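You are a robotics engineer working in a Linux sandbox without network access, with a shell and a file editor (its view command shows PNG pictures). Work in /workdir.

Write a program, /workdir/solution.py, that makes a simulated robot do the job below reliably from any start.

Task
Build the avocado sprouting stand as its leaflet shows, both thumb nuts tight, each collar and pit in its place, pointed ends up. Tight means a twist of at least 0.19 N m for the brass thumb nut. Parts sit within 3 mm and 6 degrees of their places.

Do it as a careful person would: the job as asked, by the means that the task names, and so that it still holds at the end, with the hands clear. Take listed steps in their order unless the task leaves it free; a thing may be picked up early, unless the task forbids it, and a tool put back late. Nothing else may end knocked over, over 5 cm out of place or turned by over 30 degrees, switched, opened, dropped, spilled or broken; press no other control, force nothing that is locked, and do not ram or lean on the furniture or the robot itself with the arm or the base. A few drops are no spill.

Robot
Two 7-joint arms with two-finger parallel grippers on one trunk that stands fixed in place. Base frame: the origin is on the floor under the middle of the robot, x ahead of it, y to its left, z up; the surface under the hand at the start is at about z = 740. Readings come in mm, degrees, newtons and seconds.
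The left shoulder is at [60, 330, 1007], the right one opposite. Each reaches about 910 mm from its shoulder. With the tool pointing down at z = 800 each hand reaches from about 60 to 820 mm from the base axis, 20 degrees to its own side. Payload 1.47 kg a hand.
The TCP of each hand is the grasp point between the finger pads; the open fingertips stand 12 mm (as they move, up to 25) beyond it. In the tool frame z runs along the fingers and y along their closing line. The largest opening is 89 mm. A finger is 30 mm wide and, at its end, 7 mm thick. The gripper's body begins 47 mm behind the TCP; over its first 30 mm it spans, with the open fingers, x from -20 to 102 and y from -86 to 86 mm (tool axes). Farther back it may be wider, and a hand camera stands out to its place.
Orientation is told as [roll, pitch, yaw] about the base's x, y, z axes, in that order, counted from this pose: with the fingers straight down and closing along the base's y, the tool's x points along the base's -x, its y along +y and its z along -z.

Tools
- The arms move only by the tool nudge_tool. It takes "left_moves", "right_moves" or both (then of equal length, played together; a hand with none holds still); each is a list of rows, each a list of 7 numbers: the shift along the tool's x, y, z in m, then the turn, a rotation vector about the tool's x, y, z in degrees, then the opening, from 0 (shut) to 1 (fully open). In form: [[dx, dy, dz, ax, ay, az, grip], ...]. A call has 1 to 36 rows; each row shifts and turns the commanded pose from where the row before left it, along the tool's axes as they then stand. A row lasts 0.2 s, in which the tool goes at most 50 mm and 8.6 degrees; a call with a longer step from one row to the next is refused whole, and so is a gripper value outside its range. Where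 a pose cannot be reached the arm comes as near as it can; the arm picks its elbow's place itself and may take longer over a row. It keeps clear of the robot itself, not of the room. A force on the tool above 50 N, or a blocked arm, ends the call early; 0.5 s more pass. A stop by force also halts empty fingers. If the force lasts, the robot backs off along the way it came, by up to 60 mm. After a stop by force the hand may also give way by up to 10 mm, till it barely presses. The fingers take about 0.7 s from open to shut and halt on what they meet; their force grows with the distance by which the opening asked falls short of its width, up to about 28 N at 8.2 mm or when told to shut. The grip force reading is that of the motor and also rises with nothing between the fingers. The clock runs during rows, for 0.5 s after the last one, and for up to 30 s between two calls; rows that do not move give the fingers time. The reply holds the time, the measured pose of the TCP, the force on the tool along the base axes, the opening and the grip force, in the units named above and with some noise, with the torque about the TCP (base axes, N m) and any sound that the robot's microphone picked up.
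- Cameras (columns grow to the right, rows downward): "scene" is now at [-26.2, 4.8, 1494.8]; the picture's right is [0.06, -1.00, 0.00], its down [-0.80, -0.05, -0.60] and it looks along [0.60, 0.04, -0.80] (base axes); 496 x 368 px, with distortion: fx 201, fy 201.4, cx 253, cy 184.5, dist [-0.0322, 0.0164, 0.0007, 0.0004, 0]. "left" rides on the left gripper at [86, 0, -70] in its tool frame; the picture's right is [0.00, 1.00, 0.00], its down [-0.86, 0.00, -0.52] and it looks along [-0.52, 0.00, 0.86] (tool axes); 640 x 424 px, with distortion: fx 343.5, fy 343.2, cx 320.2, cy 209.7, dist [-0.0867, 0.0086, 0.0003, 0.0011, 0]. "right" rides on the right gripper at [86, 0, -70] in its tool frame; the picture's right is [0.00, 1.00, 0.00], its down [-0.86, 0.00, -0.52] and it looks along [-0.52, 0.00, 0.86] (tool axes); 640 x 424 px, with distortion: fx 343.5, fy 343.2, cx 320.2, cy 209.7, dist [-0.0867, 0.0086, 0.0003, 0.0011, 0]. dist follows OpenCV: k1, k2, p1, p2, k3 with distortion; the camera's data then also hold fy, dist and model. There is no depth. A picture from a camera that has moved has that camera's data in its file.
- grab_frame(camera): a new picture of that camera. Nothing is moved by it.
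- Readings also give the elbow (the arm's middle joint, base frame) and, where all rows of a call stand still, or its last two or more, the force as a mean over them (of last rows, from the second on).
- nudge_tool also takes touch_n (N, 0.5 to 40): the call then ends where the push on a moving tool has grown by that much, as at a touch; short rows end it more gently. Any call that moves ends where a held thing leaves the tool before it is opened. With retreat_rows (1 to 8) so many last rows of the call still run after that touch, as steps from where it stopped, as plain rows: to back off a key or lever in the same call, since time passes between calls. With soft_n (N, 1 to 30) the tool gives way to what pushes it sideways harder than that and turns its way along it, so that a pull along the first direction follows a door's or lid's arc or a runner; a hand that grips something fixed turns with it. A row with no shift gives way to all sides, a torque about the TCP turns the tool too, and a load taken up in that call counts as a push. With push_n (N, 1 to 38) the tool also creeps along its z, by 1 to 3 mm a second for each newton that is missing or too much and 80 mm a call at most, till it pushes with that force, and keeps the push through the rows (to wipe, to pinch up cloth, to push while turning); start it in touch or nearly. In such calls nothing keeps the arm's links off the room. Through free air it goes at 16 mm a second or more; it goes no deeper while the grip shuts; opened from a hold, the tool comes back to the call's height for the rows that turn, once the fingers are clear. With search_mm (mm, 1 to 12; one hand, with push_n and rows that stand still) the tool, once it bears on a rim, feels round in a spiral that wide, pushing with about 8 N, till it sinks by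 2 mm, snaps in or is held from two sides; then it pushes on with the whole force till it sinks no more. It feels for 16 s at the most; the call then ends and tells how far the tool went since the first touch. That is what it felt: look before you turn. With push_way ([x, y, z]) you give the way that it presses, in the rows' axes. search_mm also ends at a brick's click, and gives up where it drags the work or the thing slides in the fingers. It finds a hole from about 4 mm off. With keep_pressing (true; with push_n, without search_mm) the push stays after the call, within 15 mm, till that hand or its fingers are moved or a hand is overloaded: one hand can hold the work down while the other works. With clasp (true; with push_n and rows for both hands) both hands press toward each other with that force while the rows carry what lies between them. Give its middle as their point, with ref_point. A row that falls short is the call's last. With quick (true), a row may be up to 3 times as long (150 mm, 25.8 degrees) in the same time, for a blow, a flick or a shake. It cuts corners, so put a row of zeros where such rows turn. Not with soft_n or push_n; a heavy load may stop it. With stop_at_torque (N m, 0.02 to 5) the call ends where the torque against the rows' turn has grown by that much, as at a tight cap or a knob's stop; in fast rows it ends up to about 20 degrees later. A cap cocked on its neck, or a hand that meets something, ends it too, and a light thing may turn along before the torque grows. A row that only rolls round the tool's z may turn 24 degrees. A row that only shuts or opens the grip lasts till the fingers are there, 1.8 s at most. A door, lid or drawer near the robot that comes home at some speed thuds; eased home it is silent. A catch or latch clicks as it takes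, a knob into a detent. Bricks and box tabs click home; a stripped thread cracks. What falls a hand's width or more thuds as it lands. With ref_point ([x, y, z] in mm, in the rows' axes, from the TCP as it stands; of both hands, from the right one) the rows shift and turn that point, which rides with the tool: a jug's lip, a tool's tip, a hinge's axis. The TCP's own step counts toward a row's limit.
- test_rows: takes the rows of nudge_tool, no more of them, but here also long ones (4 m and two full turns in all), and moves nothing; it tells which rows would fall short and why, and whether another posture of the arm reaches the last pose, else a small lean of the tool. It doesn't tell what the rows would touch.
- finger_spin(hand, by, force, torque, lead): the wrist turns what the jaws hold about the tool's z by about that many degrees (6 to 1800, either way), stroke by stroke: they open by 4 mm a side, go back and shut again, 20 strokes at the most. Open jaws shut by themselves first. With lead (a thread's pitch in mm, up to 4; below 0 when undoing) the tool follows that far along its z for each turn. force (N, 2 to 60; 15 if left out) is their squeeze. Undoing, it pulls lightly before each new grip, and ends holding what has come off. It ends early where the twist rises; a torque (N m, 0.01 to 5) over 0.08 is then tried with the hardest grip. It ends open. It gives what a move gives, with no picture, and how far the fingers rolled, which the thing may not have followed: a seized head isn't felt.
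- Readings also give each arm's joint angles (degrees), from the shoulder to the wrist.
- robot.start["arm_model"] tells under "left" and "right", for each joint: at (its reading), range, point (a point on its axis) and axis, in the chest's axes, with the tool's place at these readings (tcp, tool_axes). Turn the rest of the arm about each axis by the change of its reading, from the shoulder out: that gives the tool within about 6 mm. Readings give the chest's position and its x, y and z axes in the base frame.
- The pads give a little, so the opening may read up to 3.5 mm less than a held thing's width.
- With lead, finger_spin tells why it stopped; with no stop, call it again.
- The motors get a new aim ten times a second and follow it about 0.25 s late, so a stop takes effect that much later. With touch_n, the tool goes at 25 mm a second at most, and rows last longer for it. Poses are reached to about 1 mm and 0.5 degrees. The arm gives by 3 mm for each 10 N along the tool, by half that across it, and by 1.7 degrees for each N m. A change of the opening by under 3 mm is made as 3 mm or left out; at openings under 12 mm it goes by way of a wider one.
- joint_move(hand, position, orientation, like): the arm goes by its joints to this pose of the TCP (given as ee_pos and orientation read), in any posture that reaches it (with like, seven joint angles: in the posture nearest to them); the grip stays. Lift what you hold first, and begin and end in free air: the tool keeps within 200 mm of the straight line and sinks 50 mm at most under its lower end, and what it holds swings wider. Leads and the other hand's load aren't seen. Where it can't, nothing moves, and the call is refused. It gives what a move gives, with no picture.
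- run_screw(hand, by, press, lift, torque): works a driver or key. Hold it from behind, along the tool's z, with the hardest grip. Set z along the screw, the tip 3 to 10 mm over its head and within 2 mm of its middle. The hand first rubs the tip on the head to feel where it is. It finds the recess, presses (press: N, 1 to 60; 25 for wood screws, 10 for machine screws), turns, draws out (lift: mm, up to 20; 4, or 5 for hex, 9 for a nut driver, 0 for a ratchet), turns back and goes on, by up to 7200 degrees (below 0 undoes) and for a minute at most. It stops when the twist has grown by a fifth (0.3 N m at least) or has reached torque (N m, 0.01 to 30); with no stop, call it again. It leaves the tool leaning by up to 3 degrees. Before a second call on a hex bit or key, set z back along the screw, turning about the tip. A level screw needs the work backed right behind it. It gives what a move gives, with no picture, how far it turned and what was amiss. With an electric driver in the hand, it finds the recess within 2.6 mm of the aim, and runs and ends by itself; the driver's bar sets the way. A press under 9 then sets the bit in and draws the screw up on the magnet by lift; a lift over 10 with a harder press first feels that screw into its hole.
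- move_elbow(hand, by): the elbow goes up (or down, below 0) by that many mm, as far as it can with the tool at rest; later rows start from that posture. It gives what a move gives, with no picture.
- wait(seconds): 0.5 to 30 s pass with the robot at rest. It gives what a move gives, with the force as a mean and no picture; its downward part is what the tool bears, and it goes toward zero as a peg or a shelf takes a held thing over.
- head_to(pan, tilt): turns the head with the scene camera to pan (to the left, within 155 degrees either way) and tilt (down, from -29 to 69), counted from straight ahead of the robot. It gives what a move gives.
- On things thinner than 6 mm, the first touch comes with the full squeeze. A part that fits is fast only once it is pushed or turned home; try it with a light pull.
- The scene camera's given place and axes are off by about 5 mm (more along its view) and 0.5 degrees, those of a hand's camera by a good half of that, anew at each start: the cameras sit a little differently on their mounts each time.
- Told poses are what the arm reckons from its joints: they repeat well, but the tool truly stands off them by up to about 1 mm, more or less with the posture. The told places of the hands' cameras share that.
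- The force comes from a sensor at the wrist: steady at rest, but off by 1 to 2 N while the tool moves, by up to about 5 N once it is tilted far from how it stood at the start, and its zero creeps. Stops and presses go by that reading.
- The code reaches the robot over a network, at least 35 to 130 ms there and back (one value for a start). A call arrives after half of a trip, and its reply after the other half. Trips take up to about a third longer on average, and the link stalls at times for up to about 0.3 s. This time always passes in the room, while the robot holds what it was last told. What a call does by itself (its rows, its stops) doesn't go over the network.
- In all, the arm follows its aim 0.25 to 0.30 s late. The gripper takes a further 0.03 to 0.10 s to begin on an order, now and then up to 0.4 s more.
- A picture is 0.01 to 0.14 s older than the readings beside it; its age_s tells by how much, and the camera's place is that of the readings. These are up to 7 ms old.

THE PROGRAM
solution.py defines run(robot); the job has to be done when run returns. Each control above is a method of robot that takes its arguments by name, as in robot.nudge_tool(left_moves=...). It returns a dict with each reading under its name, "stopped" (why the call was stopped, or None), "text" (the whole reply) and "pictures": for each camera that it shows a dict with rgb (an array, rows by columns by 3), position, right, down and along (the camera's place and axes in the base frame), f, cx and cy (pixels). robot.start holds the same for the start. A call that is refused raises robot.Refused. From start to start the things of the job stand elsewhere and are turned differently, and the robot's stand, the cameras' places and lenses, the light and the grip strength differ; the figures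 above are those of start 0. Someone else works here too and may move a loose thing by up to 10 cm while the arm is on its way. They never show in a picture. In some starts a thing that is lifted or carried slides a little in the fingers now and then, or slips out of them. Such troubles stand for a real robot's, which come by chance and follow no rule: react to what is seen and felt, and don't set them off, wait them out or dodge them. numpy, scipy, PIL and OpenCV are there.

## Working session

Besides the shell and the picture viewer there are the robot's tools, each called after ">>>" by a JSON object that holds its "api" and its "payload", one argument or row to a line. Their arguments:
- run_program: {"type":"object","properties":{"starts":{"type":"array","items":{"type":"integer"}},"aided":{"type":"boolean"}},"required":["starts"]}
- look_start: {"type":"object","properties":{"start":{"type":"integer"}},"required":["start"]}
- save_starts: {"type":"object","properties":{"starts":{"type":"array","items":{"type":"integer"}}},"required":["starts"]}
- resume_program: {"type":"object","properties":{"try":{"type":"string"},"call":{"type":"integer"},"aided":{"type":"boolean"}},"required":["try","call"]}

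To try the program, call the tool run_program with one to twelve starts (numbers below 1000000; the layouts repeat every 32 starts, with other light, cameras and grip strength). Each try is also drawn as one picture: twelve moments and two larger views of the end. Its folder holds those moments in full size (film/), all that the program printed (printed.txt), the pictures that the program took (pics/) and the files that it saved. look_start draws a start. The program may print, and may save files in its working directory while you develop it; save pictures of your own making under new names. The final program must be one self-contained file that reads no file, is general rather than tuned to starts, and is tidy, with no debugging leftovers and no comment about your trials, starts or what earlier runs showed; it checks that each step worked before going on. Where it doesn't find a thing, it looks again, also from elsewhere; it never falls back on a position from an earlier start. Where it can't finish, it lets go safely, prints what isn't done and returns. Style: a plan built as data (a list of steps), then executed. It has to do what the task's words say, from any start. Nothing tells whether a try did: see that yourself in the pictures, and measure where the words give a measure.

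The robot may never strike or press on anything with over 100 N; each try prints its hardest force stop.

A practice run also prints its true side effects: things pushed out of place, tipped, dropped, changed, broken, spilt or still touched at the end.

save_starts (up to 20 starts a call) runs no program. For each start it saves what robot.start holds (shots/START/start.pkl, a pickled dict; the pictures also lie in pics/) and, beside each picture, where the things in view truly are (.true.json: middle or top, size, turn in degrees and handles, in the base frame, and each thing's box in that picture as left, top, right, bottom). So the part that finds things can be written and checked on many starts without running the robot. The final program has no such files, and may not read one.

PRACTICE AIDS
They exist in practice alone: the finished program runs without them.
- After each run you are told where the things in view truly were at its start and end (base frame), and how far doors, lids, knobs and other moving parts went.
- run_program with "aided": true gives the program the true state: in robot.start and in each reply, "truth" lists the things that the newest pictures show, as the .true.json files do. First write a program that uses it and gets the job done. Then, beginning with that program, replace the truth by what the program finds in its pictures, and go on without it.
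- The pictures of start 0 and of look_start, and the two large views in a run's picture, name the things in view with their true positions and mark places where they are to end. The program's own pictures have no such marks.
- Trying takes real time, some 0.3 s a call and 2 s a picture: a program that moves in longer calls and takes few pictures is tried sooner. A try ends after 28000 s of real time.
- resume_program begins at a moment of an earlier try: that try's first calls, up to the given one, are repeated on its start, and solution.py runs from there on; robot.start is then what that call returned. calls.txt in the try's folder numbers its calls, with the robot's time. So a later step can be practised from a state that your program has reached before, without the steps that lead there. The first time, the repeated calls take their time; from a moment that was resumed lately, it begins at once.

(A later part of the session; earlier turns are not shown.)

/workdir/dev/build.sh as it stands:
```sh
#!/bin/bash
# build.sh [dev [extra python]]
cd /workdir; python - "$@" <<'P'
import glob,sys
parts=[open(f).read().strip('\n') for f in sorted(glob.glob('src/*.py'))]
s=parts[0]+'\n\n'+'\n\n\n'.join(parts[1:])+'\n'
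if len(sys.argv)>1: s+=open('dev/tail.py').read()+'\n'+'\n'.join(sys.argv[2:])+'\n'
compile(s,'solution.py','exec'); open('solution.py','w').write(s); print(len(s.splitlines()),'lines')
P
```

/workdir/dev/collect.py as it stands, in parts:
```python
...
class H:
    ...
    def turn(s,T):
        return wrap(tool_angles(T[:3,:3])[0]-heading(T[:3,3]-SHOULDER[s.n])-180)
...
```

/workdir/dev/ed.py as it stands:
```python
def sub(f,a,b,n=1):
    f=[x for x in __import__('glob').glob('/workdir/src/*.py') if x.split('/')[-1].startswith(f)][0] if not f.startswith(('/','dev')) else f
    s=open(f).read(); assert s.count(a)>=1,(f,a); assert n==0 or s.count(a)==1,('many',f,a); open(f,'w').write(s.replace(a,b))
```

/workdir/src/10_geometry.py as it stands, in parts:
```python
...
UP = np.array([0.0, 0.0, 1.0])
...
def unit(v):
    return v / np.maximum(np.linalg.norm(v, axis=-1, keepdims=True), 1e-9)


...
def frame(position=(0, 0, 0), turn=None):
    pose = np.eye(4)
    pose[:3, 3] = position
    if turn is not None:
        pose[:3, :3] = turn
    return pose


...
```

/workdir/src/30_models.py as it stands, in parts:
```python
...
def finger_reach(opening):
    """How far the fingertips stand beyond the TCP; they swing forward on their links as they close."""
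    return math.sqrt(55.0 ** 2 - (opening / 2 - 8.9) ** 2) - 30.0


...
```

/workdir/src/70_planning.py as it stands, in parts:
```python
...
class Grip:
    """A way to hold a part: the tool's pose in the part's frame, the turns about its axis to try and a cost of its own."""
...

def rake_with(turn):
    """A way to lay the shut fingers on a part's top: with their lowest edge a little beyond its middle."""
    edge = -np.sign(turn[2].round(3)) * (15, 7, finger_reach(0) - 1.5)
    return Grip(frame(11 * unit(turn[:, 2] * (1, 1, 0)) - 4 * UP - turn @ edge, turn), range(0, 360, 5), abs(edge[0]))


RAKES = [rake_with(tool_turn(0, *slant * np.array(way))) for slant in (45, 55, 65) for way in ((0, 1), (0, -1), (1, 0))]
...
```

```bash
cd /workdir && cat dev/tail.py; cat dev/show.py; cat dev/t_rake.py; cat runs/042_start298/printed.txt | head -30; ls runs/042_start298 | tr '\n' ' ' | cut -c1-400
```

```text
# ======== development only
import pickle, time, traceback
_LOG=open('log.txt','w')
def log(*a): print(*a,file=_LOG,flush=True)
np.set_printoptions(precision=1,suppress=True,linewidth=200)
NAME={id(v):k for k,v in list(globals().items()) if isinstance(v,Kind)}; NAME.update({id(v):k for d in (COLLARS,PITS) for k,v in d.items()})
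_N={'call':0,'pic':0,'B':None}
def six(T): return np.r_[T[:3,3],rotation_vector(T[:3,:3])]
_call=Link.call
def call(self,control,**a):
    r=_call(self,control,**a); _N['call']+=1
    h=a.get('hand') or ('left' if 'left_moves' in a else 'right')
    o={k:(np.round(v,2).tolist() if k=='push_way' else v) for k,v in a.items() if 'moves' not in k and k not in('hand','like','position','orientation')}
    hand=[x for x in _N['B'].hands if x.name==h][0]
    log(f"  #{_N['call']} t{r['time_s']:.0f} {h[0]} {control[:6]} n{len(a.get(h+'_moves',[]))} {o or ''} p{hand.pose[:3,3]} a{tool_angles(hand.pose[:3,:3])} F{np.array(r[h+'_ft_force'])} w{r[h+'_gripper_width']}",('STOP '+str(r['stopped']).replace('the force on the tool changed by as much as was asked','touch').split('; the commanded')[0].replace('stopped in ','').replace(' (left hand)','').replace(' (right hand)','')) if r['stopped'] else '', 'q%s'%np.array(r[h+'_joint angles']).round().astype(int) if len(a.get(h+'_moves',[]))>7 else '')
    if control=='finger_spin' and not _N.get('fs'): _N['fs']=1; log(r['text'].replace('\n',' | '), [k for k in r if not k.startswith(('left','right'))])
    extra=[l for l in r['text'].split('\n') if not l.startswith(('left_','right_','time_s','chest','head'))and l.strip()]
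    if extra and ('push_n' in a or control=='finger_spin' or any('sound' in l or 'hear' in l for l in extra)): log('      ',' | '.join(extra)[:500], 'M',r[h+'_moment'])
    return r
Link.call=call
_picture=Hand.picture
def picture(self):
    p=_picture(self); _N['call']+=1; _N['pic']+=1; p.n=_N['pic']
    pickle.dump(dict(rgb=p.rgb,told=p.told,told_tool=p.told_tool,focal=p.focal,centre=p.centre,distortion=p.distortion,mount=p.mount.copy(),opening=p.opening,hand=self.name,
        truth=_N.get('truth'),call=_N['call'],held=(NAME[id(self.part.kind)],self.hold) if self.part else None,things=[(NAME[id(t.kind)],t.pose,t.goal) for t in _N['B'].scene.things]),open('p%03d.pkl'%p.n,'wb'))
    return p
Hand.picture=picture
_grab=None
def _wrap(cls,name,before=None,after=None):
    f=getattr(cls,name)
    def g(self,*a,**k):
        if before: before(self,*a,**k)
        r=f(self,*a,**k)
        if after: after(self,r,*a,**k)
        return r
    setattr(cls,name,g)
def _spy(s,r,*a):
    _N['B']=s; g=r.grab_frame
    def grab(**k):
        x=g(**k); _N['truth']=x.get('truth'); return x
    try: r.grab_frame=grab
    except Exception as e: log('nospy',e)
_wrap(Builder,'__init__',before=_spy)
_KIND={NAME[id(v)]:v for v in [*[v for v in list(globals().values()) if isinstance(v,Kind)],*COLLARS.values(),*PITS.values()]}
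def _dump(b,st,tag='s'):
    i=list(PARTS.values()).index(st); _N['step']=i; log('STEP',i,list(PARTS)[i],'t%.1f'%b.link.reply['time_s'],'cpu %.0f'%time.process_time())
    th=[(NAME[id(t.kind)],{k:v for k,v in vars(t).items() if k not in('kind','bounded','boxes')}) for t in b.scene.things]
    pickle.dump(dict(t=b.link.reply['time_s'],things=th,table=b.scene.table,clutter=b.scene.clutter,slid={NAME[id(k)]:v for k,v in b.scene.slid.items()},hands=[dict(mount=h.mount,seats=h.seats,aim=h.aim,asked=h.asked) for h in b.hands]),open(tag+'%02d.pkl'%i,'wb'))
def _load(b,blob):
    import base64
    d=pickle.loads(base64.b64decode(blob)); b.scene.table=d['table']; b.scene.clutter=d.get('clutter',b.scene.clutter); _N['on']=True; b.scene.slid.update({_KIND[k]:v for k,v in d.get('slid',{}).items()})
    for n,v in d['things']:
        t=b.scene.add(_KIND[n],v['pose']); vars(t).update(v)
        if t.goal is not None: t.goal=[p.goal for p in PARTS.values() if p.kind is t.kind and np.allclose(p.goal,t.goal)][0]
        if n=='BASE': b.scene.base=t
    for h,v in zip(b.hands,d['hands']): vars(h).update(v); h.aim=v.get('aim',h.pose)
_wrap(Builder,'build_in',before=_dump)
_wrap(Scene,'take_stock',before=lambda s,*a,**k:_N.update(on=False),after=lambda s,r,*a,**k:(_N.update(on=True),log('STOCK',[(NAME[id(t.kind)],*t.pose[:3,3].round().astype(int).tolist()) for t in s.things if t.goal is None],[h.mount for h in _N['B'].hands])))
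_wrap(Builder,'lower',before=lambda s,h,t,*d,**k:(_N.update(pk=0),log('    home',(t@inverse(h.hold))[:3,3])),after=lambda s,r,h,t,*d,**k:log('LOWER',NAME[id(h.part.kind)],r,'pecks',_N['pk'],(h.pose@h.hold-t)[:3,3],'tilt %.1f'%angle_between((h.pose@h.hold)[:3,2],t[:3,2])))
_np=next_peck
def next_peck(m): _N['pk']+=1; return _np(m)
def _tt(p):
    th=_N.get('truth'); th=th['things'] if isinstance(th,dict) else th or []
    c=moved(p.pose,(0,0,p.kind.middle)); key={'STAKE':'stake','NUT':'nut','VASE':'glass','POST':'post','RAIL':'vase rail'}.get(NAME[id(p.kind)],NAME[id(p.kind)])
    t=sorted([t for t in th if key in t['name']],key=lambda t:np.linalg.norm(c-t['centre']))
    return 'TRUE t%s %s'%(t[0]['tilt'],t[0]['centre']) if t else ''
_wrap(Builder,'poise',after=lambda s,r,h,t:log('POISE',r,(h.pose@h.hold@frame((0,0,17))-t@frame((0,0,17)))[:3,3].round(2).tolist(),'lean',np.degrees((h.pose@h.hold)[:2,2]),'seat',t[:3,3],'nominal',(t-s.scene.base.pose@list(PARTS.values())[_N['step']].goal)[:2,3]))
_wrap(Builder,'sits_right',after=lambda s,r,p,P,l:log('SITS',NAME[id(p.kind)],bool(r),len(P),(p.pose-s.scene.base.pose@p.goal)[:3,3],'tilt %.1f'%tilt(p.pose),np.degrees(p.pose[:2,2]),_tt(p)))
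_wrap(Builder,'examine',after=lambda s,r,p:log('EXAMINED',NAME[id(p.kind)],r,'OVERTURNED'*p.overturned,p.pose[:3,3],p.pose[:3,2],_tt(p)))
def _lf(tag):
    def f(v,r,kind,pose,*a,**k):
        if _N.get('on') and len(v.pictures)<=3:
            c=(0,0,kind.low); log(f"    {tag} {NAME[id(kind)]} p{[p.n for p in v.pictures]} ag{r[1]:.2f} at{r[0][:3,3]} d{moved(r[0],c)-moved(pose,c)} r{rotation_vector(r[0][:3,:3]@pose[:3,:3].T)}")
    return f
_wrap(Views,'study',after=_lf('study')); _wrap(Views,'measure',after=lambda v,r,k,*a:_lf('meas')(v,r,k,*a) if k in(BASE,STAND) else None)
_wrap(Builder,"measure_hold",after=lambda s,r,h,p,*a:log(f"    hold p{p.n} {a} ag{r[1]:.2f}",as_six(inverse(h.pad())@r[0]@inverse(h.hold)@h.pad())))
_st=Builder.sight_tip
def _sight(s,h,p,*a):
    a0=(p.tool@h.hold)[:3,3]; _st(s,h,p,*a); log(f'    tip p{p.n}',(p.tool@h.hold)[:3,3]-a0,'from hole',((p.tool@h.hold)[:3,3]-moved(s.scene.base.pose,(*STAKE_SPOT,RAIL_TOP))))
Builder.sight_tip=_sight
_lm=(lambda s,m,*a:log('  NO MOVE') if not m else log(f"  MOVE {NAME[id(m.part.kind)]} {m.part.pose[:3,3]} {m.hand.name} final={m.final} to {m.goal[:3,3]} cost {m.cost:.0f}",*[f'{tool_angles(x.tool[:3,:3]).round()} c{x.cost:.0f}' for x in (m.pick,m.place)]))
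_wrap(Planner,'next_move',after=_lm); _wrap(Planner,'room_making',after=_lm)
_wrap(Planner,'pressing',after=_lm); _wrap(Builder,'put_back',before=lambda b:log('PUT BACK',b.scene.slid[RACK],b.scene.slid[HOLDER]))
_wrap(Builder,'make_room',before=lambda b:_dump(b,b.scene.places[0],'r'))
import sys
_wrap(Builder,'recover',before=lambda b:log(traceback.format_exc()) if sys.exc_info()[0] not in (None,Trouble) else None)
_init=Trouble.__init__
def _ti(self,*a): log('TROUBLE',*a); _init(self,*a)
Trouble.__init__=_ti
PLAN[:]=[(n,(lambda b,*x,f=a.__name__:getattr(b,f)(*x)),x) for n,a,x in PLAN]
_run=run
def run(robot):
    try: _run(robot); log('END t%.0f cpu %.0f pics %d'%(_N['B'].link.reply['time_s'],time.process_time(),_N['pic']))
    except Exception:
        log(traceback.format_exc()); print(traceback.format_exc()[-90:])
    try:
        r=robot.grab_frame(camera='scene'); th=r.get('truth')
        if th:
            th=th['things'] if isinstance(th,dict) else th
            pickle.dump(th,open('truth_end.pkl','wb'))
    except Exception as e: log('notruth',e)
# show.py run cols scale n1 n2 .. [-o] (-o: overlay believed poses)
exec(open('/workdir/dev/env.py').read())
a=[x for x in sys.argv[1:] if x!='-o']; ims=[]; sc=float(a[2])
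for n in a[3:]:
    r=a[0]
    if ':' in n: r,n=n.split(':')
    p=lp(r,int(n)); im=cv2.resize(p.rgb[:,:,::-1].copy(),None,fx=sc,fy=sc,interpolation=cv2.INTER_CUBIC if sc>=1 else cv2.INTER_AREA)
    if '-o' in sys.argv:
        for nm,T in [(t[0],t[1]) for t in p.things]+([(p.held[0],p.tool@p.held[1])] if p.held else []):
            if ((moved(T,KIND[nm].cloud)-p.eye)@p.pose[:3,2]).min()<10: continue
            for e in KIND[nm].all_edges(p,T):
                for u in p.pixels(moved(T,e.points[::2])):
                    u=((u+.5)*sc).astype(int)
                    if 0<=u[0]<im.shape[1] and 0<=u[1]<im.shape[0]: im[u[1],u[0]]=(0,255,0)
    cv2.putText(im,str(n),(4,16),0,.6,(0,0,255),2); ims.append(im)
tile(ims,int(a[1]))
import sys; sys.argv,Z=sys.argv[:1],sys.argv[1:]
exec(open('/workdir/dev/t_corner.py').read())
def two(s):
    S,p,PL=corner(s); print(s,moved(p.pose,(0,0,17))[:2].round(),round(heading(p.pose[:3,2])),plan(S,13,15,False,True),flush=True)
two.__module__='__main__'
import multiprocessing as mp
with mp.Pool(2) as P: P.map(two,[int(z) for z in Z] or BADS,1)
Trouble with the sprouted pit: the part does not sit right.
Trouble with the leafy pit: no hand can get at the part.
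Trouble with the leafy pit: the part has shifted.
Trouble with the leafy pit: the part has shifted.
Stopped because the part has shifted. Not done: the leafy pit, the stake, putting back what was slid aside, pressing on the thumb nut at the NEW end, pressing on the thumb nut at the IN LEAF end, the last check.
calls.txt film film.png log.txt p001.pkl p002.pkl p003.pkl p004.pkl p005.pkl p006.pkl p007.pkl p008.pkl p009.pkl p010.pkl p011.pkl p012.pkl p013.pkl p014.pkl p015.pkl p016.pkl p017.pkl p018.pkl p019.pkl p020.pkl p021.pkl p022.pkl p023.pkl p024.pkl p025.pkl p026.pkl p027.pkl p028.pkl p029.pkl p030.pkl p031.pkl p032.pkl p033.pkl p034.pkl p035.pkl p036.pkl p037.pkl p038.pkl p039.pkl p040.pkl p041.pkl
```

```bash
cd /workdir && awk '/^STEP 13/{f=1} f' runs/042_start298/log.txt | grep -v "    hold\|    meas" | cut -c1-190 | head -130
```

```text
STEP 13 the leafy pit t886.9 cpu 38
  MOVE STAKE [ 735.2 -308.7  752. ] right final=False to [ 400. -140.  743.] cost 129 [-180.   60.    0.] c25 [-90. -30.   0.] c24
  #322 t919 l nudge_ n26  p[ 340.9  470.3 1069.7] a[-160.2   14.9    0. ] F[0.2 0.2 1.3] w88.4  q[ 10 -51 -24 141 -23  74  15]
  #323 t923 r nudge_ n13  p[ 709.  -307.7  985.4] a[-179.8   60.2    0.2] F[ 0.4 -0.2  2. ] w27.9  q[ -37   20   38  108 -135    6  124]
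    study STAKE p[97] ag1.80 at[ 735.  -310.1  752. ] d[-0.3 -1.4 -0. ] r[ 0. -0. -0.]
  #325 t924 r nudge_ n1  p[ 708.4 -310.2  967.7] a[-179.9   60.     0.2] F[-0.1 -0.6  1.2] w27.9  
  #326 t926 r nudge_ n1 {'touch_n': 6} p[ 708.  -309.7  929.1] a[-179.9   60.     0.2] F[ 0.1 -0.4  1.2] w27.9  
    study STAKE p[98] ag1.83 at[ 735.7 -309.5  752. ] d[ 0.7  0.6 -0. ] r[ 0. -0. -0.]
  #328 t928 r nudge_ n2  p[ 707.8 -309.8  928.9] a[180.   60.   -0.1] F[ 0.  -0.5  1.5] w5.6  
  #330 t930 r nudge_ n5  p[ 708.6 -309.6  980.1] a[-179.9   60.    -0.1] F[ 0.2 -0.7  1.3] w5.6  
  #331 t936 r nudge_ n23  p[400.2  38.  790.4] a[-90.1 -29.9  -0.3] F[-0.9 -0.5 -0.2] w5.6  q[ 14  55  57  90 -53  93  -6]
    home [400.   36.9 760. ]
  #333 t937 r nudge_ n2  p[400.2  37.2 784.2] a[-90.2 -29.9  -0.3] F[-1.  -0.3  0.3] w5.6  
  #334 t939 r nudge_ n16 {'touch_n': 3} p[400.3  36.9 771.1] a[-90.2 -29.9  -0.3] F[-0.9 -0.3  0.5] w5.6 STOP row 10: touch q[ 15  57  55  90 -54  91  -5]
LOWER STAKE True pecks 0 [-0.6  0.1 10.7] tilt 0.3
  #335 t940 r nudge_ n2  p[400.3  36.9 771.1] a[-90.2 -29.9  -0.3] F[-0.8 -0.4  0.3] w27.9  
  #336 t941 r nudge_ n3  p[399.9  36.8 826.1] a[-90.2 -29.9   0.3] F[-0.8 -0.4  0.2] w27.9  
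  #337 t946 r nudge_ n20  p[ 411.7 -330.  1046.4] a[-180.    30.9   -0.1] F[-0.2 -0.2  1. ] w88.8  q[-124   68  142  151  -55   67   42]
  #338 t950 r joint_ n0  p[ 412.  -329.8 1046.5] a[-179.8   31.1   -0.1] F[ 0.2 -0.4  0.7] w88.8  
  #339 t956 r nudge_ n25  p[400.5 -40.3 804.7] a[-39.7  -0.1  -0. ] F[ 0.2 -0.1  0.5] w88.8  q[  46   11   -6  133    2   36 -101]
  #341 t959 r nudge_ n15  p[400.5 -40.4 806.2] a[-139.9   -0.1   -0.1] F[ 0.  -0.1  0.5] w88.8  q[ 59  12 -18 133   6  36  -4]
  #343 t963 r nudge_ n15  p[400.3 -40.4 805.6] a[120.4  -0.1   0. ] F[0.  0.  0.3] w88.8  q[ 72  13 -32 133  12  36  91]
    study STAKE p[101, 102, 103] ag0.00 at[666.7  10.7 762. ] d[0. 0. 0.] r[0. 0. 0.]
    study STAKE p[101, 102, 103] ag0.00 at[661.2   9.2 762. ] d[0. 0. 0.] r[0. 0. 0.]
    study STAKE p[101, 102, 103] ag0.00 at[657.1   5.1 762. ] d[0. 0. 0.] r[0. 0. 0.]
    study STAKE p[101, 102, 103] ag0.00 at[655.7  -0.4 762. ] d[0. 0. 0.] r[0. 0. 0.]
    study STAKE p[101, 102, 103] ag0.00 at[657.2  -5.9 762. ] d[0. 0. 0.] r[0. 0. 0.]
    study STAKE p[101, 102, 103] ag0.00 at[661.2  -9.9 762. ] d[0. 0. 0.] r[0. 0. 0.]
    study STAKE p[101, 102, 103] ag0.00 at[666.7 -11.4 762. ] d[0. 0. 0.] r[0. 0. 0.]
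    study STAKE p[101, 102, 103] ag0.00 at[672.3  -9.9 761.9] d[0. 0. 0.] r[0. 0. 0.]
    study STAKE p[101, 102, 103] ag0.00 at[676.3  -5.8 761.9] d[0. 0. 0.] r[0. 0. 0.]
    study STAKE p[101, 102, 103] ag0.00 at[677.7  -0.3 761.9] d[0. 0. 0.] r[0. 0. 0.]
    study STAKE p[101, 102, 103] ag0.00 at[676.2   5.2 761.9] d[0. 0. 0.] r[0. 0. 0.]
    study STAKE p[101, 102, 103] ag0.00 at[672.2   9.2 761.9] d[0. 0. 0.] r[0. 0. 0.]
    study STAKE p[101, 102, 103] ag1.29 at[ 400.5 -139.5  743.3] d[ 2.   0.4 -0.4] r[-0.2  0.  -0.3]
    study STAKE p[101, 102, 103] ag1.29 at[401.6  60.5 742.5] d[1.2 0.4 0.2] r[-0.2  0.  -0.3]
    study STAKE p[101, 102, 103] ag1.26 at[ 400.5 -139.7  743. ] d[ 0.  -0.1 -0. ] r[-0.  0. -0.]
    study STAKE p[101, 102, 103] ag1.30 at[ 400.6 -139.5  743.3] d[-0.   0.  -0.4] r[-0.3  0.   0. ]
    study STAKE p[101, 102, 103] ag0.00 at[666.7  -0.3 746. ] d[0. 0. 0.] r[0. 0. 0.]
    study STAKE p[101, 102, 103] ag0.00 at[666.7  -0.3 746. ] d[0. 0. 0.] r[0. 0. 0.]
    study STAKE p[101, 102, 103] ag0.00 at[666.7  -0.3 746. ] d[0. 0. 0.] r[0. 0. 0.]
    study STAKE p[101, 102, 103] ag1.13 at[401.5 -19.9 743.9] d[ 0.   1.9 -0. ] r[-0.  0. -0.]
    study STAKE p[101, 102, 103] ag1.13 at[ 399.7 -219.9  742.2] d[ 0.   1.8 -0.1] r[-0.  0. -0.]
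    study STAKE p[101, 102, 103] ag1.06 at[ 400.  -217.9  743. ] d[-0.2  2.1  0. ] r[ 0.  -0.   0.2]
    study STAKE p[101, 102, 103] ag1.10 at[ 400.1 -217.9  743. ] d[-0.2  2.1  0.2] r[ 0.  -0.   0.2]
EXAMINED STAKE True  [ 400.5 -139.7  743. ] [ 0.  1. -0.] 
  NO MOVE
TROUBLE no hand can get at the part
  #345 t996 r nudge_ n12  p[ 741.1 -206.7  841.1] a[90.2  0.2  0. ] F[0.9 0.  0.9] w88.8  q[ 26  58 -32  56  28  73  89]
  #347 t1000 r nudge_ n18  p[ 412.1 -329.4 1045.5] a[179.9  31.    0.2] F[ 0.1 -0.4  0.8] w88.8  q[ 46 -62 -33 152 -47  59  37]
  #348 t1002 r joint_ n0  p[ 411.8 -329.6 1045.9] a[-179.8   30.9   -0.1] F[ 0.2 -0.2  0.5] w88.8  
  #349 t1006 r nudge_ n14  p[ 741.6 -208.5  841.6] a[-170.     0.3    0.1] F[0.5 0.  1. ] w88.8  q[ 8 54  5 57 -4 69  2]
  #351 t1009 r nudge_ n15  p[ 740.8 -207.8  840.3] a[-69.9   0.1   0.1] F[ 0.4 -0.1  0.3] w88.8  q[ -1  56  21  57 -18  70 -92]
    study leafy p[104, 105, 106] ag1.75 at[ 911.  -204.3  757.1] d[-1.4 -0.8  0.2] r[ 0.  -0.   0.3]
    study leafy p[104, 105, 106] ag1.21 at[ 935.  -177.4  756.9] d[-0.   0.8 -0.1] r[-0.1  0.   0.1]
    study leafy p[104, 105, 106] ag1.76 at[ 911.  -204.3  757.1] d[-0.  0.  0.] r[ 0. -0. -0.]
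    study leafy p[104, 105, 106] ag1.66 at[ 910.5 -203.9  758.6] d[-0.6  0.4  1.6] r[-3.3  3.  -1.9]
    study leafy p[104, 105, 106] ag1.74 at[ 911.  -204.4  757. ] d[-0.2 -0.1 -0.1] r[ 0.  -0.   0.5]
    study leafy p[104, 105, 106] ag1.14 at[ 934.7 -177.6  757.5] d[ 0.9  1.2 -0.1] r[-0.1  0.1  0.1]
    study leafy p[104, 105, 106] ag1.76 at[ 911.  -204.4  757. ] d[-0. -0.  0.] r[-0. -0.  0.]
    study leafy p[104, 105, 106] ag1.66 at[ 910.5 -203.9  758.7] d[-0.5  0.5  1.6] r[-3.7  3.3 -2.1]
EXAMINED leafy True  [ 911.  -204.4  757. ] [0.7 0.8 0. ] 
  MOVE RACK [ 732.8 -223.3  740.3] right final=False to [ 732.8 -123.3  740.3] cost 168 [-88.  15.   0.] c5 [-88.  15.   0.] c5
  #353 t1039 r nudge_ n5  p[ 732.6 -226.5  860.6] a[-88.4  14.9   0.1] F[0.9 0.2 0.5] w72.8  
    study RACK p[107] ag1.20 at[ 733.3 -224.2  740.4] d[ 0.5 -0.9  0. ] r[-0.  -0.  -0.1]
  #355 t1040 r nudge_ n1  p[ 733.3 -228.2  846.1] a[-88.3  14.9   0.1] F[ 0.5 -0.1  0.5] w72.8  
  #356 t1042 r nudge_ n1 {'touch_n': 6} p[ 733.5 -227.7  806. ] a[-88.3  14.9  -0. ] F[0.6 0.  0.4] w72.8  
    study RACK p[108] ag1.04 at[ 733.2 -224.2  740.4] d[-0.2  0.   0. ] r[ 0.  -0.  -0.1]
  #358 t1043 r nudge_ n2  p[ 733.4 -227.7  806.2] a[-88.3  14.9   0.1] F[-0.2  0.2  0.4] w52.0  
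  #359 t1050 r nudge_ n25 {'touch_n': 15} p[ 732.9 -127.3  806.8] a[-88.3  14.9  -0. ] F[0.5 0.  0.4] w52.0  q[ -1  58  24  61  -7  61 -76]
  #360 t1052 r nudge_ n2  p[ 733.4 -127.2  807.2] a[-88.3  14.9  -0. ] F[0.5 0.1 0.4] w72.8  
  #361 t1053 r nudge_ n3  p[ 733.1 -126.6  862.4] a[-88.3  14.9  -0. ] F[0.6 0.2 0.7] w72.8  
    study RACK p[109] ag1.35 at[ 733.4 -124.3  740.4] d[ 0.7 -0.5  0. ] r[ 0.  -0.   0.3]
  MOVE leafy [ 911.  -204.4  757. ] right final=False to [ 852.1 -238.4  757. ] cost 66 [115.   0. -65.] c33 [115.   0. -65.] c33
  #363 t1076 r nudge_ n25  p[ 871.2 -216.   810.7] a[115.2  -0.  -64.9] F[ 0.9 -0.3  1.5] w0.0  q[-22  83  69  64  56 -16 -35]
    study leafy p[110] ag1.92 at[ 911.5 -204.2  756.6] d[ 0.6  0.2 -0.4] r[ 0.  -0.   0.6]
  #365 t1079 r nudge_ n2 {'touch_n': 6} p[ 916.3 -194.3  800. ] a[114.8   0.  -64.9] F[ 0.6 -0.4  1.3] w0.0  
  #366 t1081 r nudge_ n12 {'touch_n': 4} p[ 916.4 -194.   792.6] a[114.8   0.  -64.9] F[ 0.8 -0.3  2. ] w0.0 STOP row 10: touch q[-1 84 36 39 54  2 -5]
  #367 t1085 r nudge_ n17 {'touch_n': 12} p[ 857.1 -228.5  792. ] a[114.8   0.  -64.9] F[0.6 0.  1.3] w0.0  q[-28  90  78  69  50 -21 -41]
  #368 t1087 r nudge_ n3  p[ 857.5 -229.5  847.4] a[114.8   0.  -64.9] F[ 0.8 -0.1  1.2] w0.0  
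  #369 t1092 r nudge_ n20  p[ 412.1 -331.4 1045.4] a[-179.8   31.1   -0.3] F[ 0.3 -0.3  0.3] w88.8  q[-10 -50   8 156  11  44  -9]
  #370 t1092 r joint_ n0  p[ 412.1 -330.3 1047. ] a[-179.9   31.1   -0.3] F[-0.1 -0.5  0.8] w88.8  
  #371 t1097 r nudge_ n20  p[ 745.4 -226.2  839.3] a[88.7  0.3  0.2] F[ 0.4  0.2 -0.3] w88.8  q[ -3  57  23  55 -20  72 108]
  #373 t1101 r nudge_ n15  p[ 746.1 -226.5  840.9] a[-171.4    0.     0.2] F[0.4 0.1 0.2] w88.8  q[ -9  60  38  54 -34  74  13]
  #375 t1105 r nudge_ n14  p[ 411.8 -329.7 1045.7] a[-179.8   31.    -0.2] F[ 0.3 -0.3  0.9] w88.8  q[-30 -55  24 154  33  50 -26]
  #376 t1106 r joint_ n0  p[ 412.1 -329.9 1046.4] a[-179.9   30.8   -0.1] F[ 0.3 -0.2  0.6] w88.8  
  #377 t1111 r nudge_ n22  p[ 746.4 -226.6  842. ] a[-71.5  -0.2   0.1] F[-0.4 -0.5 -0.3] w88.8  q[  16   55  -14   55   12   70 -105]
    study leafy p[111, 112, 113] ag0.23 at[ 852.3 -239.   757. ] d[ 0.2 -0.6 -0. ] r[-0.   0.  -0.7]
    study leafy p[111, 112, 113] ag0.18 at[ 878.1 -215.4  757.8] d[ 3.6 -2.6  0.3] r[ 0.1 -0.  -2. ]
    study leafy p[111, 112, 113] ag0.23 at[ 852.1 -239.1  757. ] d[-0.1 -0.1 -0. ] r[ 0.  0. -0.]
    study leafy p[111, 112, 113] ag0.25 at[ 852.1 -239.1  757. ] d[-0.1 -0.1 -0. ] r[-0.2  0.2 -0.2]
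    study leafy p[111, 112, 113] ag0.00 at[645.9 -39.4 852.5] d[0. 0. 0.] r[0. 0. 0.]
    study leafy p[111, 112, 113] ag0.00 at[645.9 -39.4 852.5] d[0. 0. 0.] r[0. 0. 0.]
    study leafy p[111, 112, 113] ag0.00 at[645.9 -39.4 852.5] d[0. 0. 0.] r[0. 0. 0.]
    study leafy p[111, 112, 113] ag1.81 at[ 890.8 -201.3  757.8] d[-0.1 -0.  -0. ] r[-0.  0. -0.]
    study leafy p[111, 112, 113] ag1.46 at[ 912.8 -173.5  757. ] d[ 1.  1. -0.] r[-0.2  0.1 -0.3]
    study leafy p[111, 112, 113] ag1.81 at[ 890.8 -201.3  757.8] d[ 0. -0.  0.] r[0. 0. 0.]
    study leafy p[111, 112, 113] ag1.80 at[ 890.6 -201.1  758.8] d[-0.2  0.2  1. ] r[-2.2  1.7 -0.9]
  #379 t1114 r nudge_ n3  p[ 740.6 -200.6  839. ] a[-69.1  -0.2   0.1] F[ 0.3 -0.1  0.2] w88.8  
  #381 t1118 r nudge_ n15  p[ 741.  -201.   838.7] a[-169.2    0.     0. ] F[0.2 0.  0.1] w88.8  q[ 25  58 -29  55  25  72 -10]
  #383 t1122 r nudge_ n15  p[ 741.  -200.4  839. ] a[90.8 -0.  -0.1] F[0.2 0.  0.1] w88.8  q[ 31  62 -43  55  38  75  85]
    study leafy p[114, 115, 116] ag1.86 at[ 890.5 -201.1  758.1] d[-0.3  0.1  0.3] r[-0.  0. -0.]
    study leafy p[114, 115, 116] ag1.29 at[ 912.9 -173.2  757.1] d[ 1.1  1.4 -0. ] r[-0.2  0.2 -0.4]
    study leafy p[114, 115, 116] ag1.86 at[ 890.5 -201.1  758.1] d[-0. -0.  0.] r[-0.  0. -0.]
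    study leafy p[114, 115, 116] ag1.85 at[ 890.4 -201.1  758.1] d[-0.   0.   0.1] r[-0.2  0.2 -0.1]
    study leafy p[114, 115, 116] ag1.83 at[ 890.4 -201.1  758.2] d[-0.1 -0.  -0.1] r[ 0. -0. -0.]
    study leafy p[114, 115, 116] ag1.28 at[ 912.7 -173.4  757.2] d[ 1.1  1.1 -0.1] r[-0.2  0.1 -0.5]
    study leafy p[114, 115, 116] ag1.83 at[ 890.4 -201.1  758.2] d[0. 0. 0.] r[0. 0. 0.]
    study leafy p[114, 115, 116] ag1.84 at[ 890.4 -201.1  758.1] d[ 0.  0. -0.] r[ 0. -0.  0.]
EXAMINED leafy True  [ 890.5 -201.1  758.1] [ 0.6  0.8 -0. ] 
  MOVE leafy [ 890.5 -201.1  758.1] right final=False to [ 831.6 -235.1  758.1] cost 32 [125.   0. -55.] c16 [125.   0. -55.] c16
  #385 t1144 r nudge_ n18  p[ 411.9 -330.7 1045.9] a[-179.9   31.4    0.1] F[ 0.3 -0.3  1. ] w0.0  q[ 56 -68 -38 151 -56  68  43]
  #386 t1146 r joint_ n0  p[ 412.5 -330.  1046.2] a[-179.9   31.1    0.1] F[ 0.2 -0.3  0.7] w0.0  
  #387 t1150 r nudge_ n18  p[ 860.3 -214.9  822.5] a[124.8  -0.2 -55.1] F[0.9 0.  1. ] w0.0  q[-5 61 20 68 64 14 -6]
    study leafy p[117] ag1.75 at[ 891.  -200.8  757.3] d[ 0.5  0.3 -0.7] r[ 0.6 -0.5  0.8]
  #389 t1154 r nudge_ n2 {'touch_n': 6} p[ 897.8 -190.1  802.9] a[124.7  -0.4 -55. ] F[ 0.9 -0.2  1. ] w0.0  
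  #390 t1157 r nudge_ n12 {'touch_n': 4} p[ 898.3 -190.7  794.4] a[124.8  -0.1 -55.3] F[0.6 0.  1.7] w0.0 STOP row 12: touch q[ 2 75 13 47 56 19  7]
  #391 t1161 r nudge_ n17 {'touch_n': 12} p[ 838.4 -225.8  795.4] a[124.8  -0.  -54.7] F[ 0.9 -0.2  1.1] w0.0  q[-11  61  27  74  69  10 -16]
  #392 t1162 r nudge_ n3  p[ 838.6 -224.7  848.1] a[124.9  -0.  -54.5] F[ 0.9 -0.2  0.7] w0.0  
  #393 t1167 r nudge_ n18  p[ 411.5 -331.9 1044.4] a[-179.9   31.2    0.1] F[0.2 0.  0.4] w88.8  q[ -4 -50   3 156   4  43  -4]
  #394 t1168 r joint_ n0  p[ 411.8 -330.7 1046.6] a[-179.9   31.1    0. ] F[ 0.3 -0.3  0.6] w88.8  
  #395 t1173 r nudge_ n20  p[ 746.5 -217.9  838.7] a[89.1 -0.   0.1] F[0.3 0.  0.3] w88.8  q[ -2  58  23  54 -20  72 108]
  #397 t1177 r nudge_ n15  p[ 746.8 -217.7  838.3] a[-170.6   -0.3    0. ] F[0.3 0.  0.2] w88.8  q[ -8  61  37  52 -33  75  12]
  #399 t1181 r nudge_ n14  p[ 411.5 -330.2 1044.9] a[179.9  31.5  -0.3] F[ 0.2 -0.2  0.7] w88.8  q[-30 -55  24 154  34  50 -26]
  #400 t1182 r joint_ n0  p[ 411.9 -330.3 1046.7] a[179.9  31.   -0.1] F[ 0.3 -0.3  0.7] w88.8  
  #401 t1188 r nudge_ n22  p[ 745.6 -218.2  838.1] a[-70.8  -0.1   0. ] F[ 0.3 -0.4 -0.3] w88.8  q[  16   56  -14   55   12   70 -105]
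    study leafy p[118, 119, 120] ag0.12 at[ 831.1 -234.5  758. ] d[-0.4  0.6 -0. ] r[0.  0.  0.3]
    study leafy p[118, 119, 120] ag0.11 at[ 852.3 -208.1  757.3] d[-0.4  0.4 -0. ] r[-0.   0.   0.2]
    study leafy p[118, 119, 120] ag0.12 at[ 831.1 -234.4  758. ] d[-0.   0.1 -0. ] r[0.  0.  0.1]
    study leafy p[118, 119, 120] ag0.13 at[ 831.1 -234.5  758. ] d[-0.1  0.1  0. ] r[ 0.1 -0.   0. ]
```

```bash
cd /workdir && python dev/show.py 042_start298 2 1 105 110 115 117 >/dev/null 2>&1; ls -la pics/m.png
```

```text
-rw-r--r-- 1 agent agent 1517966 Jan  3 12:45 pics/m.png
```

View /workdir/pics/m.png

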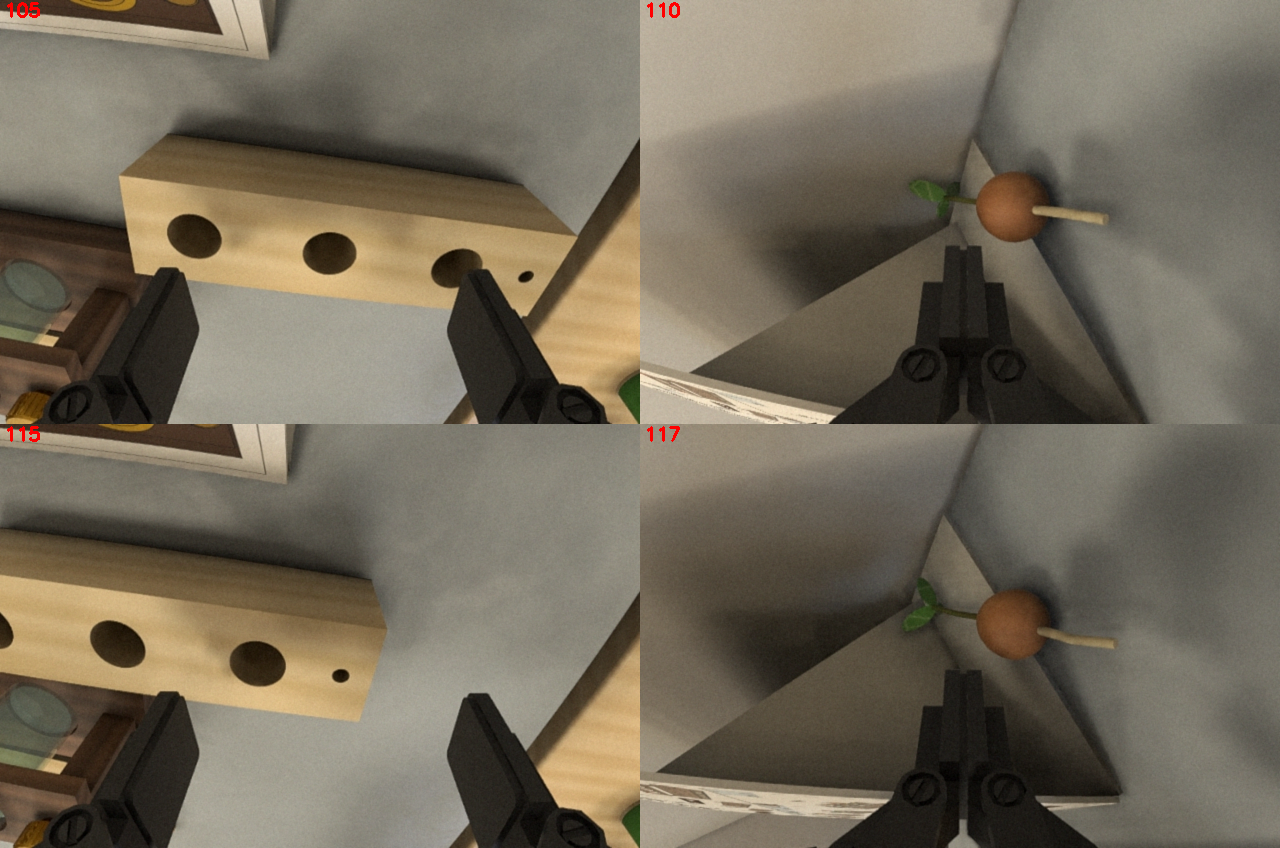

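```bash
cd /workdir
grep -n "def gripper_cloud" -A22 src/30_models.py; grep -n "def finger_reach" -A5 src/*.py; cat dev/t_corner.py
```

```text
64:def gripper_cloud(opening):
65-    return np.vstack(finger_pieces(opening, 8) + [GRIPPER_BODY])
66-
67-
68-def creases(half_x, half_y, low, high):
69-    """The twelve edges of a box."""
70-    foot, top = rectangle(half_x, half_y, low), rectangle(half_x, half_y, high)
71-    return [loop_edges(foot, "any", 3.0), loop_edges(top, "any", 3.0)] + [
72-        loop_edges(np.array(ends), "any", 6.0) for ends in zip(foot, top)]
73-
74-
75-def circle(radius, z, centre=(0.0, 0.0)):
76-    return loop_edges(ring(radius, z, centre, 72 if radius > 8 else 24), "any", 5.0)
77-
78-
79-class Kind:
80-    """What a sort of thing looks like and how it is held.
81-
82-    pieces: its convex pieces, each with the colour layer that shows it (or None).
83-    solids: the room that it takes up. foliage: the room that its leaves may take up.
84-    slices: (height, half sizes) of level cuts through it, to find it by.
85-    lines: its creases and rims.
86-    rims: outlines of dark holes in its upper face. bores: (radius, from, to, centre) of holes to see through.
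src/30_models.py:4:def finger_reach(opening):
src/30_models.py-5-    """How far the fingertips stand beyond the TCP; they swing forward on their links as they close."""
src/30_models.py-6-    return math.sqrt(55.0 ** 2 - (opening / 2 - 8.9) ** 2) - 30.0
src/30_models.py-7-
src/30_models.py-8-
src/30_models.py-9-def finger_pieces(opening, spacing=1e9):
import sys; sys.argv,Q=sys.argv[:1],sys.argv[1:]
exec(open('/workdir/dev/t_mix.py').read())
BADS=[-10,13,19,24,27,30,36,38,51,53,68,79,86,90,102,114,124,128,131,134,135,141,143]
def corner(s):
    if s<0:
        d=LAY[-s]; S=Scene(list(PARTS.values())); S.table=d['table']
        for n,v in d['things']:
            t=S.add(KIND[n],v['pose'])
            if n=='BASE': S.base=t
    else: S=mixed(s)
    for pl in S.places[:13]:
        p=S.loose(pl.kind)[0]; p.pose=S.base.pose@pl.goal; p.goal=pl.goal
    return S,S.loose(PITS['leafy'])[0],Planner(S,[Hand(L0,'left',1),Hand(L0,'right',-1)])
def one(s):
    S,p,PL=corner(s); out=[]
    for t in S.loose(RACK)+S.loose(STAKE): S.things.remove(t)
    lf=S.loose(LEAFLET)[0]; P0=lf.pose
    for d in (0,40,100,400):
        lf.pose=shifted(P0,(0,d,0)); out.append(round(PL.hardship(p)))
    lf.pose=P0; h=PL.hands[1]; top=moved(p.pose,(0,0,17))+17.5*UP; res=[]
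    for w in (0,88):
        tip=np.vstack([x for i,x in enumerate(finger_pieces(w)) if i%5==0]); best=(999,)
        for az in range(-90,91,15):
          for sl in (30,40,50,60,70):
            for roll in range(-120,121,15):
                R=tool_turn(180+az,0)@rotation((0,sl,0))@rotation((0,0,roll))
                if R[:2,2]@compass(az)[:2]<0: R=tool_turn(180+az,0)@rotation((0,-sl,0))@rotation((0,0,roll))
                z=(tip@R.T)[:,2]; c=tip[z<z.min()+.3].mean(0) if w==0 else tip[z.argmin()]
                T=frame(top-R@c,R); sp=h.spare_reach(shifted(T,8*UP))
                if sp>4 and abs(h.twist(T))<130:
                    c=PL.crowding(p,p.pose,T,w,-T[:3,2])+60/sp
                    if c<best[0]: best=(round(c),az,sl,roll,round(sp))
        res.append(best)
    print(s,moved(p.pose,(0,0,17))[:2].round(),round(heading(p.pose[:3,2])),'leaflet moved 0/40/100/400:',out,'press',res,flush=True)
one.__module__='__main__'
if Q:
    import multiprocessing as mp
    with mp.Pool(2) as P: P.map(one,BADS,1)
```

```bash
cd /workdir && sed -n 1,66p src/30_models.py; grep -n "LEAFLET = " -A6 src/30_models.py; grep -n "def pit_kind\|PITS = " -A16 src/30_models.py | head -60; cat dev/t_mix.py | head -60
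```

```text
# ---------------------------------------------------------------- shapes


def finger_reach(opening):
    """How far the fingertips stand beyond the TCP; they swing forward on their links as they close."""
    return math.sqrt(55.0 ** 2 - (opening / 2 - 8.9) ** 2) - 30.0


def finger_pieces(opening, spacing=1e9):
    """The fingers as convex pieces in the tool's frame."""
    tip, inner = finger_reach(opening) - 1.5, opening / 2
    pieces = [lattice((-15, 15), (inner, inner + 7), (tip - 38, tip), spacing),
              lattice((-12, 12), (inner + 7, inner + 13), (tip - 40, tip - 10), spacing),
              lattice((-15, 15), (inner + 3, inner + 20), (tip - 54, tip - 35), spacing),
              lattice((-10, 10), (inner + 16, inner + 34), (tip - 66, tip - 44), 2 * spacing),
              lattice((-9, 9), (inner + 30, inner + 46), (tip - 84, tip - 56), 2 * spacing)]
    return pieces + [p * (1, -1, 1) for p in pieces]


def drum(radius, low, high, centre=(0.0, 0.0)):
    return np.vstack([ring(radius, low, centre), ring(radius, high, centre)])


def block(half_x, half_y, low, high, centre=(0.0, 0.0)):
    return np.vstack([rectangle(half_x, half_y, low, centre), rectangle(half_x, half_y, high, centre)])


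class Solid:
    """An upright cylinder (one half size) or box (two) that the grippers keep clear of."""

    def __init__(self, halves, low, high, seat=np.eye(4)):
        self.halves = np.atleast_1d(np.array(halves, float))
        self.half_height = (high - low) / 2
        self.seat = seat @ frame((0, 0, (low + high) / 2))
        self.corners = moved(self.seat, block(self.halves[0], self.halves[-1], -self.half_height, self.half_height))

    def distance(self, points, pose):
        return float(self.distances(points, pose).min())

    def distances(self, points, pose):
        """How far each point is from this solid; below zero if inside."""
        q = np.abs(moved(inverse(pose @ self.seat), points))
        sides = np.linalg.norm(q[:, :2], axis=1, keepdims=True) if len(self.halves) == 1 else q[:, :2]
        beyond = np.c_[sides - self.halves, q[:, 2] - self.half_height]
        return np.linalg.norm(np.maximum(beyond, 0), axis=1) + np.minimum(beyond.max(1), 0)

    def cloud(self, spacing=14):
        h = self.half_height
        if len(self.halves) == 2:
            return moved(self.seat, lattice(*[(-half, half) for half in self.halves], (-h, h), spacing))
        rings = [ring(self.halves[0], z, count=4 + int(self.halves[0] / 2)) for z in np.linspace(-h, h, 2 + int(h / 8))]
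        return moved(self.seat, np.vstack(rings))


FOREARM = Solid((150, 78), -48, 48, frame((100, 0, 0)))
GRIPPER_SOLIDS = {Solid((24.5, 52), -80, -47, frame((3.5, 0, 0))): 14, Solid((38, 52), -160, -80): 25,
                  Solid((12.5, 20), -120, -82, frame((-45.5, 0, 0))): 14, Solid((18, 16), -100, -62, frame((92, 0, 0))): 14,
                  Solid((18, 6), -122, -92, frame((56, 0, 0))): 16}
GRIPPER_BODY = np.vstack([solid.cloud(spacing) for solid, spacing in GRIPPER_SOLIDS.items()]
                         + [ring(46, z, count=12) for z in (-180, -210, -240, -270)])


@functools.lru_cache(maxsize=None)
def gripper_cloud(opening):
    return np.vstack(finger_pieces(opening, 8) + [GRIPPER_BODY])

178:LEAFLET = Kind([(moved(LEAFLET_FACE, block(210, 0.5, 0, 297)), "paper")],
179-               [Solid((210, 4), 0, 297, LEAFLET_FACE), Solid((140, 70), 0, 100, frame((0, 115, 0)))],
180-               [(0, (210, 10))], sides=1, spacing=6.0)
181-REST = board_kind(141, 39, 6)
182-REST.solids += [Solid((5, 39), 6, 17.5, frame((x, 0, 0))) for x in (-110, 110)]
183-HOLDER = board_kind(48, 20, 20, width=40, low=8)
184-RACK = board_kind(100, 25.5, 52, width=51, low=40)
157:def pit_kind(root, stem, leaves):
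158-    """Root and shoot grow crooked, so only their nearer halves count as its outline."""
159-    pieces = [(np.vstack([ring(radius, z, count=24) for z, radius in PIT_PROFILE]), "pit")]
160-    solids = [Solid(12, 0, 6), Solid(17.5, 6, 27), Solid(12, 27, 43)]
161-    if stem:
162-        pieces += [(drum(2, -root / 2, 0), "root"), (drum(1.8, 43, 43 + stem / 2), "stem"),
163-                   (drum(2, -root, -root / 2), None), (drum(1.8, 43 + stem / 2, 43 + stem), None)]
164-        solids += [Solid(4, -root, 0), Solid(4, 43, 43 + stem)]
165-    if leaves:
166-        pieces.append((drum(leaves / 2, 43 + stem, 58 + stem), None))
167-    return Kind(pieces, solids, [(PIT_BELLY, 16)], width=35, foliage=[Solid(leaves, 43 + stem, 63 + stem)] if leaves else [])
168-
169-
170-def board_kind(half_x, half_y, height, layer="pine", circles=(), **more):
171-    return Kind([(block(half_x, half_y, 0, height), layer)], [Solid((half_x, half_y), 0, height)], [(height, (half_x, half_y))],
172-                creases(half_x, half_y, 0, height) + [circle(radius, height, centre) for radius, centre in circles],
173-                **{"sides": 2, "spacing": 3.0, **more})
--
206:PITS = {"bare": pit_kind(0, 0, 0), "sprouted": pit_kind(26, 24, 0), "leafy": pit_kind(39, 58, 23)}
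207-STOCK = {POST: 2, RAIL: 1, NUT: 2, VASE: 3, STAKE: 1, **dict.fromkeys([*COLLARS.values(), *PITS.values()], 1)}
# t_mix.py first count [-v] | t_mix.py a,b,c [-v]: whole jobs planned offline on reshuffled layouts; failures are drawn to pics/m.png
import sys; sys.argv,M=sys.argv[:1],sys.argv[1:]
exec(open('/workdir/dev/t_fuzz.py').read())
LAY=pickle.load(open('/workdir/dev/layouts.pkl','rb'))
def poses(d,n): return [v['pose'] for m,v in d['things'] if m==n]
def mixed(seed):
    g=np.random.default_rng([seed,77]); d=LAY[int(g.integers(32))]; S=Scene(list(PARTS.values())); S.table=d['table']; S.clutter=d.get('clutter',S.clutter)
    for n,v in d['things']:
        if n in('BASE','REST','HOLDER','POST','RACK','bare','sprouted','STAKE','LEAFLET','RAIL'):
            t=S.add(KIND[n],v['pose'])
            if n=='BASE': S.base=t
    for n in ('VASE',)*3+('NUT',)*2+('white','teal','yellow','leafy'):
        for _ in range(500):
            e=LAY[int(g.integers(32))]; P=poses(e,n)
            if not P: continue
            P=P[g.integers(len(P))]; ref='RACK' if n=='leafy' else 'LEAFLET'
            step=(poses(d,ref)[0]-poses(e,ref)[0])[:3,3]*((1,1,0) if n=='leafy' else (0,1,0))+np.r_[g.normal(0,20,2),0]
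            c=moved(P,(0,0,17))*(1,1,0); P=shifted(frame(c)@flat(0,0,0,g.normal(0,20))@frame(-c)@P,step)
            k=KIND[n]
            if min(S.distances(moved(P,k.cloud)+1.5*UP).values(),default=9)>0.5 and S.inland(P[None,:3,3])>40: S.add(k,P); break
        else: raise Exception('no room')
    return S
def whole(seed):
    S=mixed(seed); im=mapped(S,S.base,str(seed),480,500); txt=plan(S)
    PL=Planner(S,[Hand(L0,'left',1),Hand(L0,'right',-1)])
    for b in S.loose(RACK)+S.loose(HOLDER):
        for _ in range(3):
            if S.astray(b)>3:
                m=PL.shove(b,lambda l:0.,PL.misplacement(b)); txt+=' BACK'+(do(PL,m) if m else ' FAIL')
    for pl in S.places:
        if pl.kind is NUT and not PL.pressing(S.occupant(pl),S.base.pose@pl.goal): txt+=' FAIL press'
    ok=not any(w in txt for w in('FAIL','LOOP','NOROUTE'))
    if not ok or '-v' in M: print(seed,'ok  ' if ok else 'BAD ',txt,flush=True)
    return seed,ok,im
whole.__module__='__main__'
if M:
    import multiprocessing as mp
    todo=[int(x) for x in M[0].split(',') if x] if ',' in M[0] else range(int(M[0]),int(M[0])+int(M[1]))
    with mp.Pool(os.cpu_count()) as P: R=P.map(whole,todo,1)
    print(sum(r[1] for r in R),'of',len(R)); bad=[r[2] for r in R if not r[1]][:12]
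    if bad: tile(bad,3)
```

```bash
cd /workdir && python - <<'E'
exec(open('dev/ed.py').read())
sub('70','''def rake_with(turn):
    """A way to lay the shut fingers on a part's top: with their lowest edge a little beyond its middle."""
    edge = -np.sign(turn[2].round(3)) * (15, 7, finger_reach(0) - 1.5)
    return Grip(frame(11 * unit(turn[:, 2] * (1, 1, 0)) - 4 * UP - turn @ edge, turn), range(0, 360, 5), abs(edge[0]))
''','''def rake_with(turn):
    """A way to hook the shut fingers over a part's top: their corner, or the step on their back, lies a little beyond its middle."""
    down = -np.sign(turn[2].round(3))
    edge = down * (15, 13, finger_reach(0) - 1.5 - 10 * abs(down[1]))
    return Grip(frame(10 * unit(turn[:, 2] * (1, 1, 0)) - 4 * UP - turn @ edge, turn), range(0, 360, 5), abs(edge[0]))
''')
E
dev/build.sh dev; time python dev/t_rake.py -10 13 19 24 2>&1 | cut -c1-400
```

```text
2750 lines
-10 [ 923. -191.] 48 FAIL leafy STAK:r10/10c17 [20s max 19]
13 [ 847. -142.] -136 STAK>T:r60/-30c129 FAIL leafy STAK:r-30/60c58 [109s max 54]
19 [ 889. -262.] 72 RAKE[-78. -17.][-175.   45.   -0.]az5c31 RACK>T:r-0/-0c37[-35. -20.] leaf>T:r-10/-10c92 leaf:l-30/60c58 STAK:r10/10c13 [110s max 69]
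24 [ 951. -167.] 43 FAIL leafy STAK:r60/60c122 [30s max 20]
real	2m20.140s
user	4m27.565s
sys	0m0.313s
```

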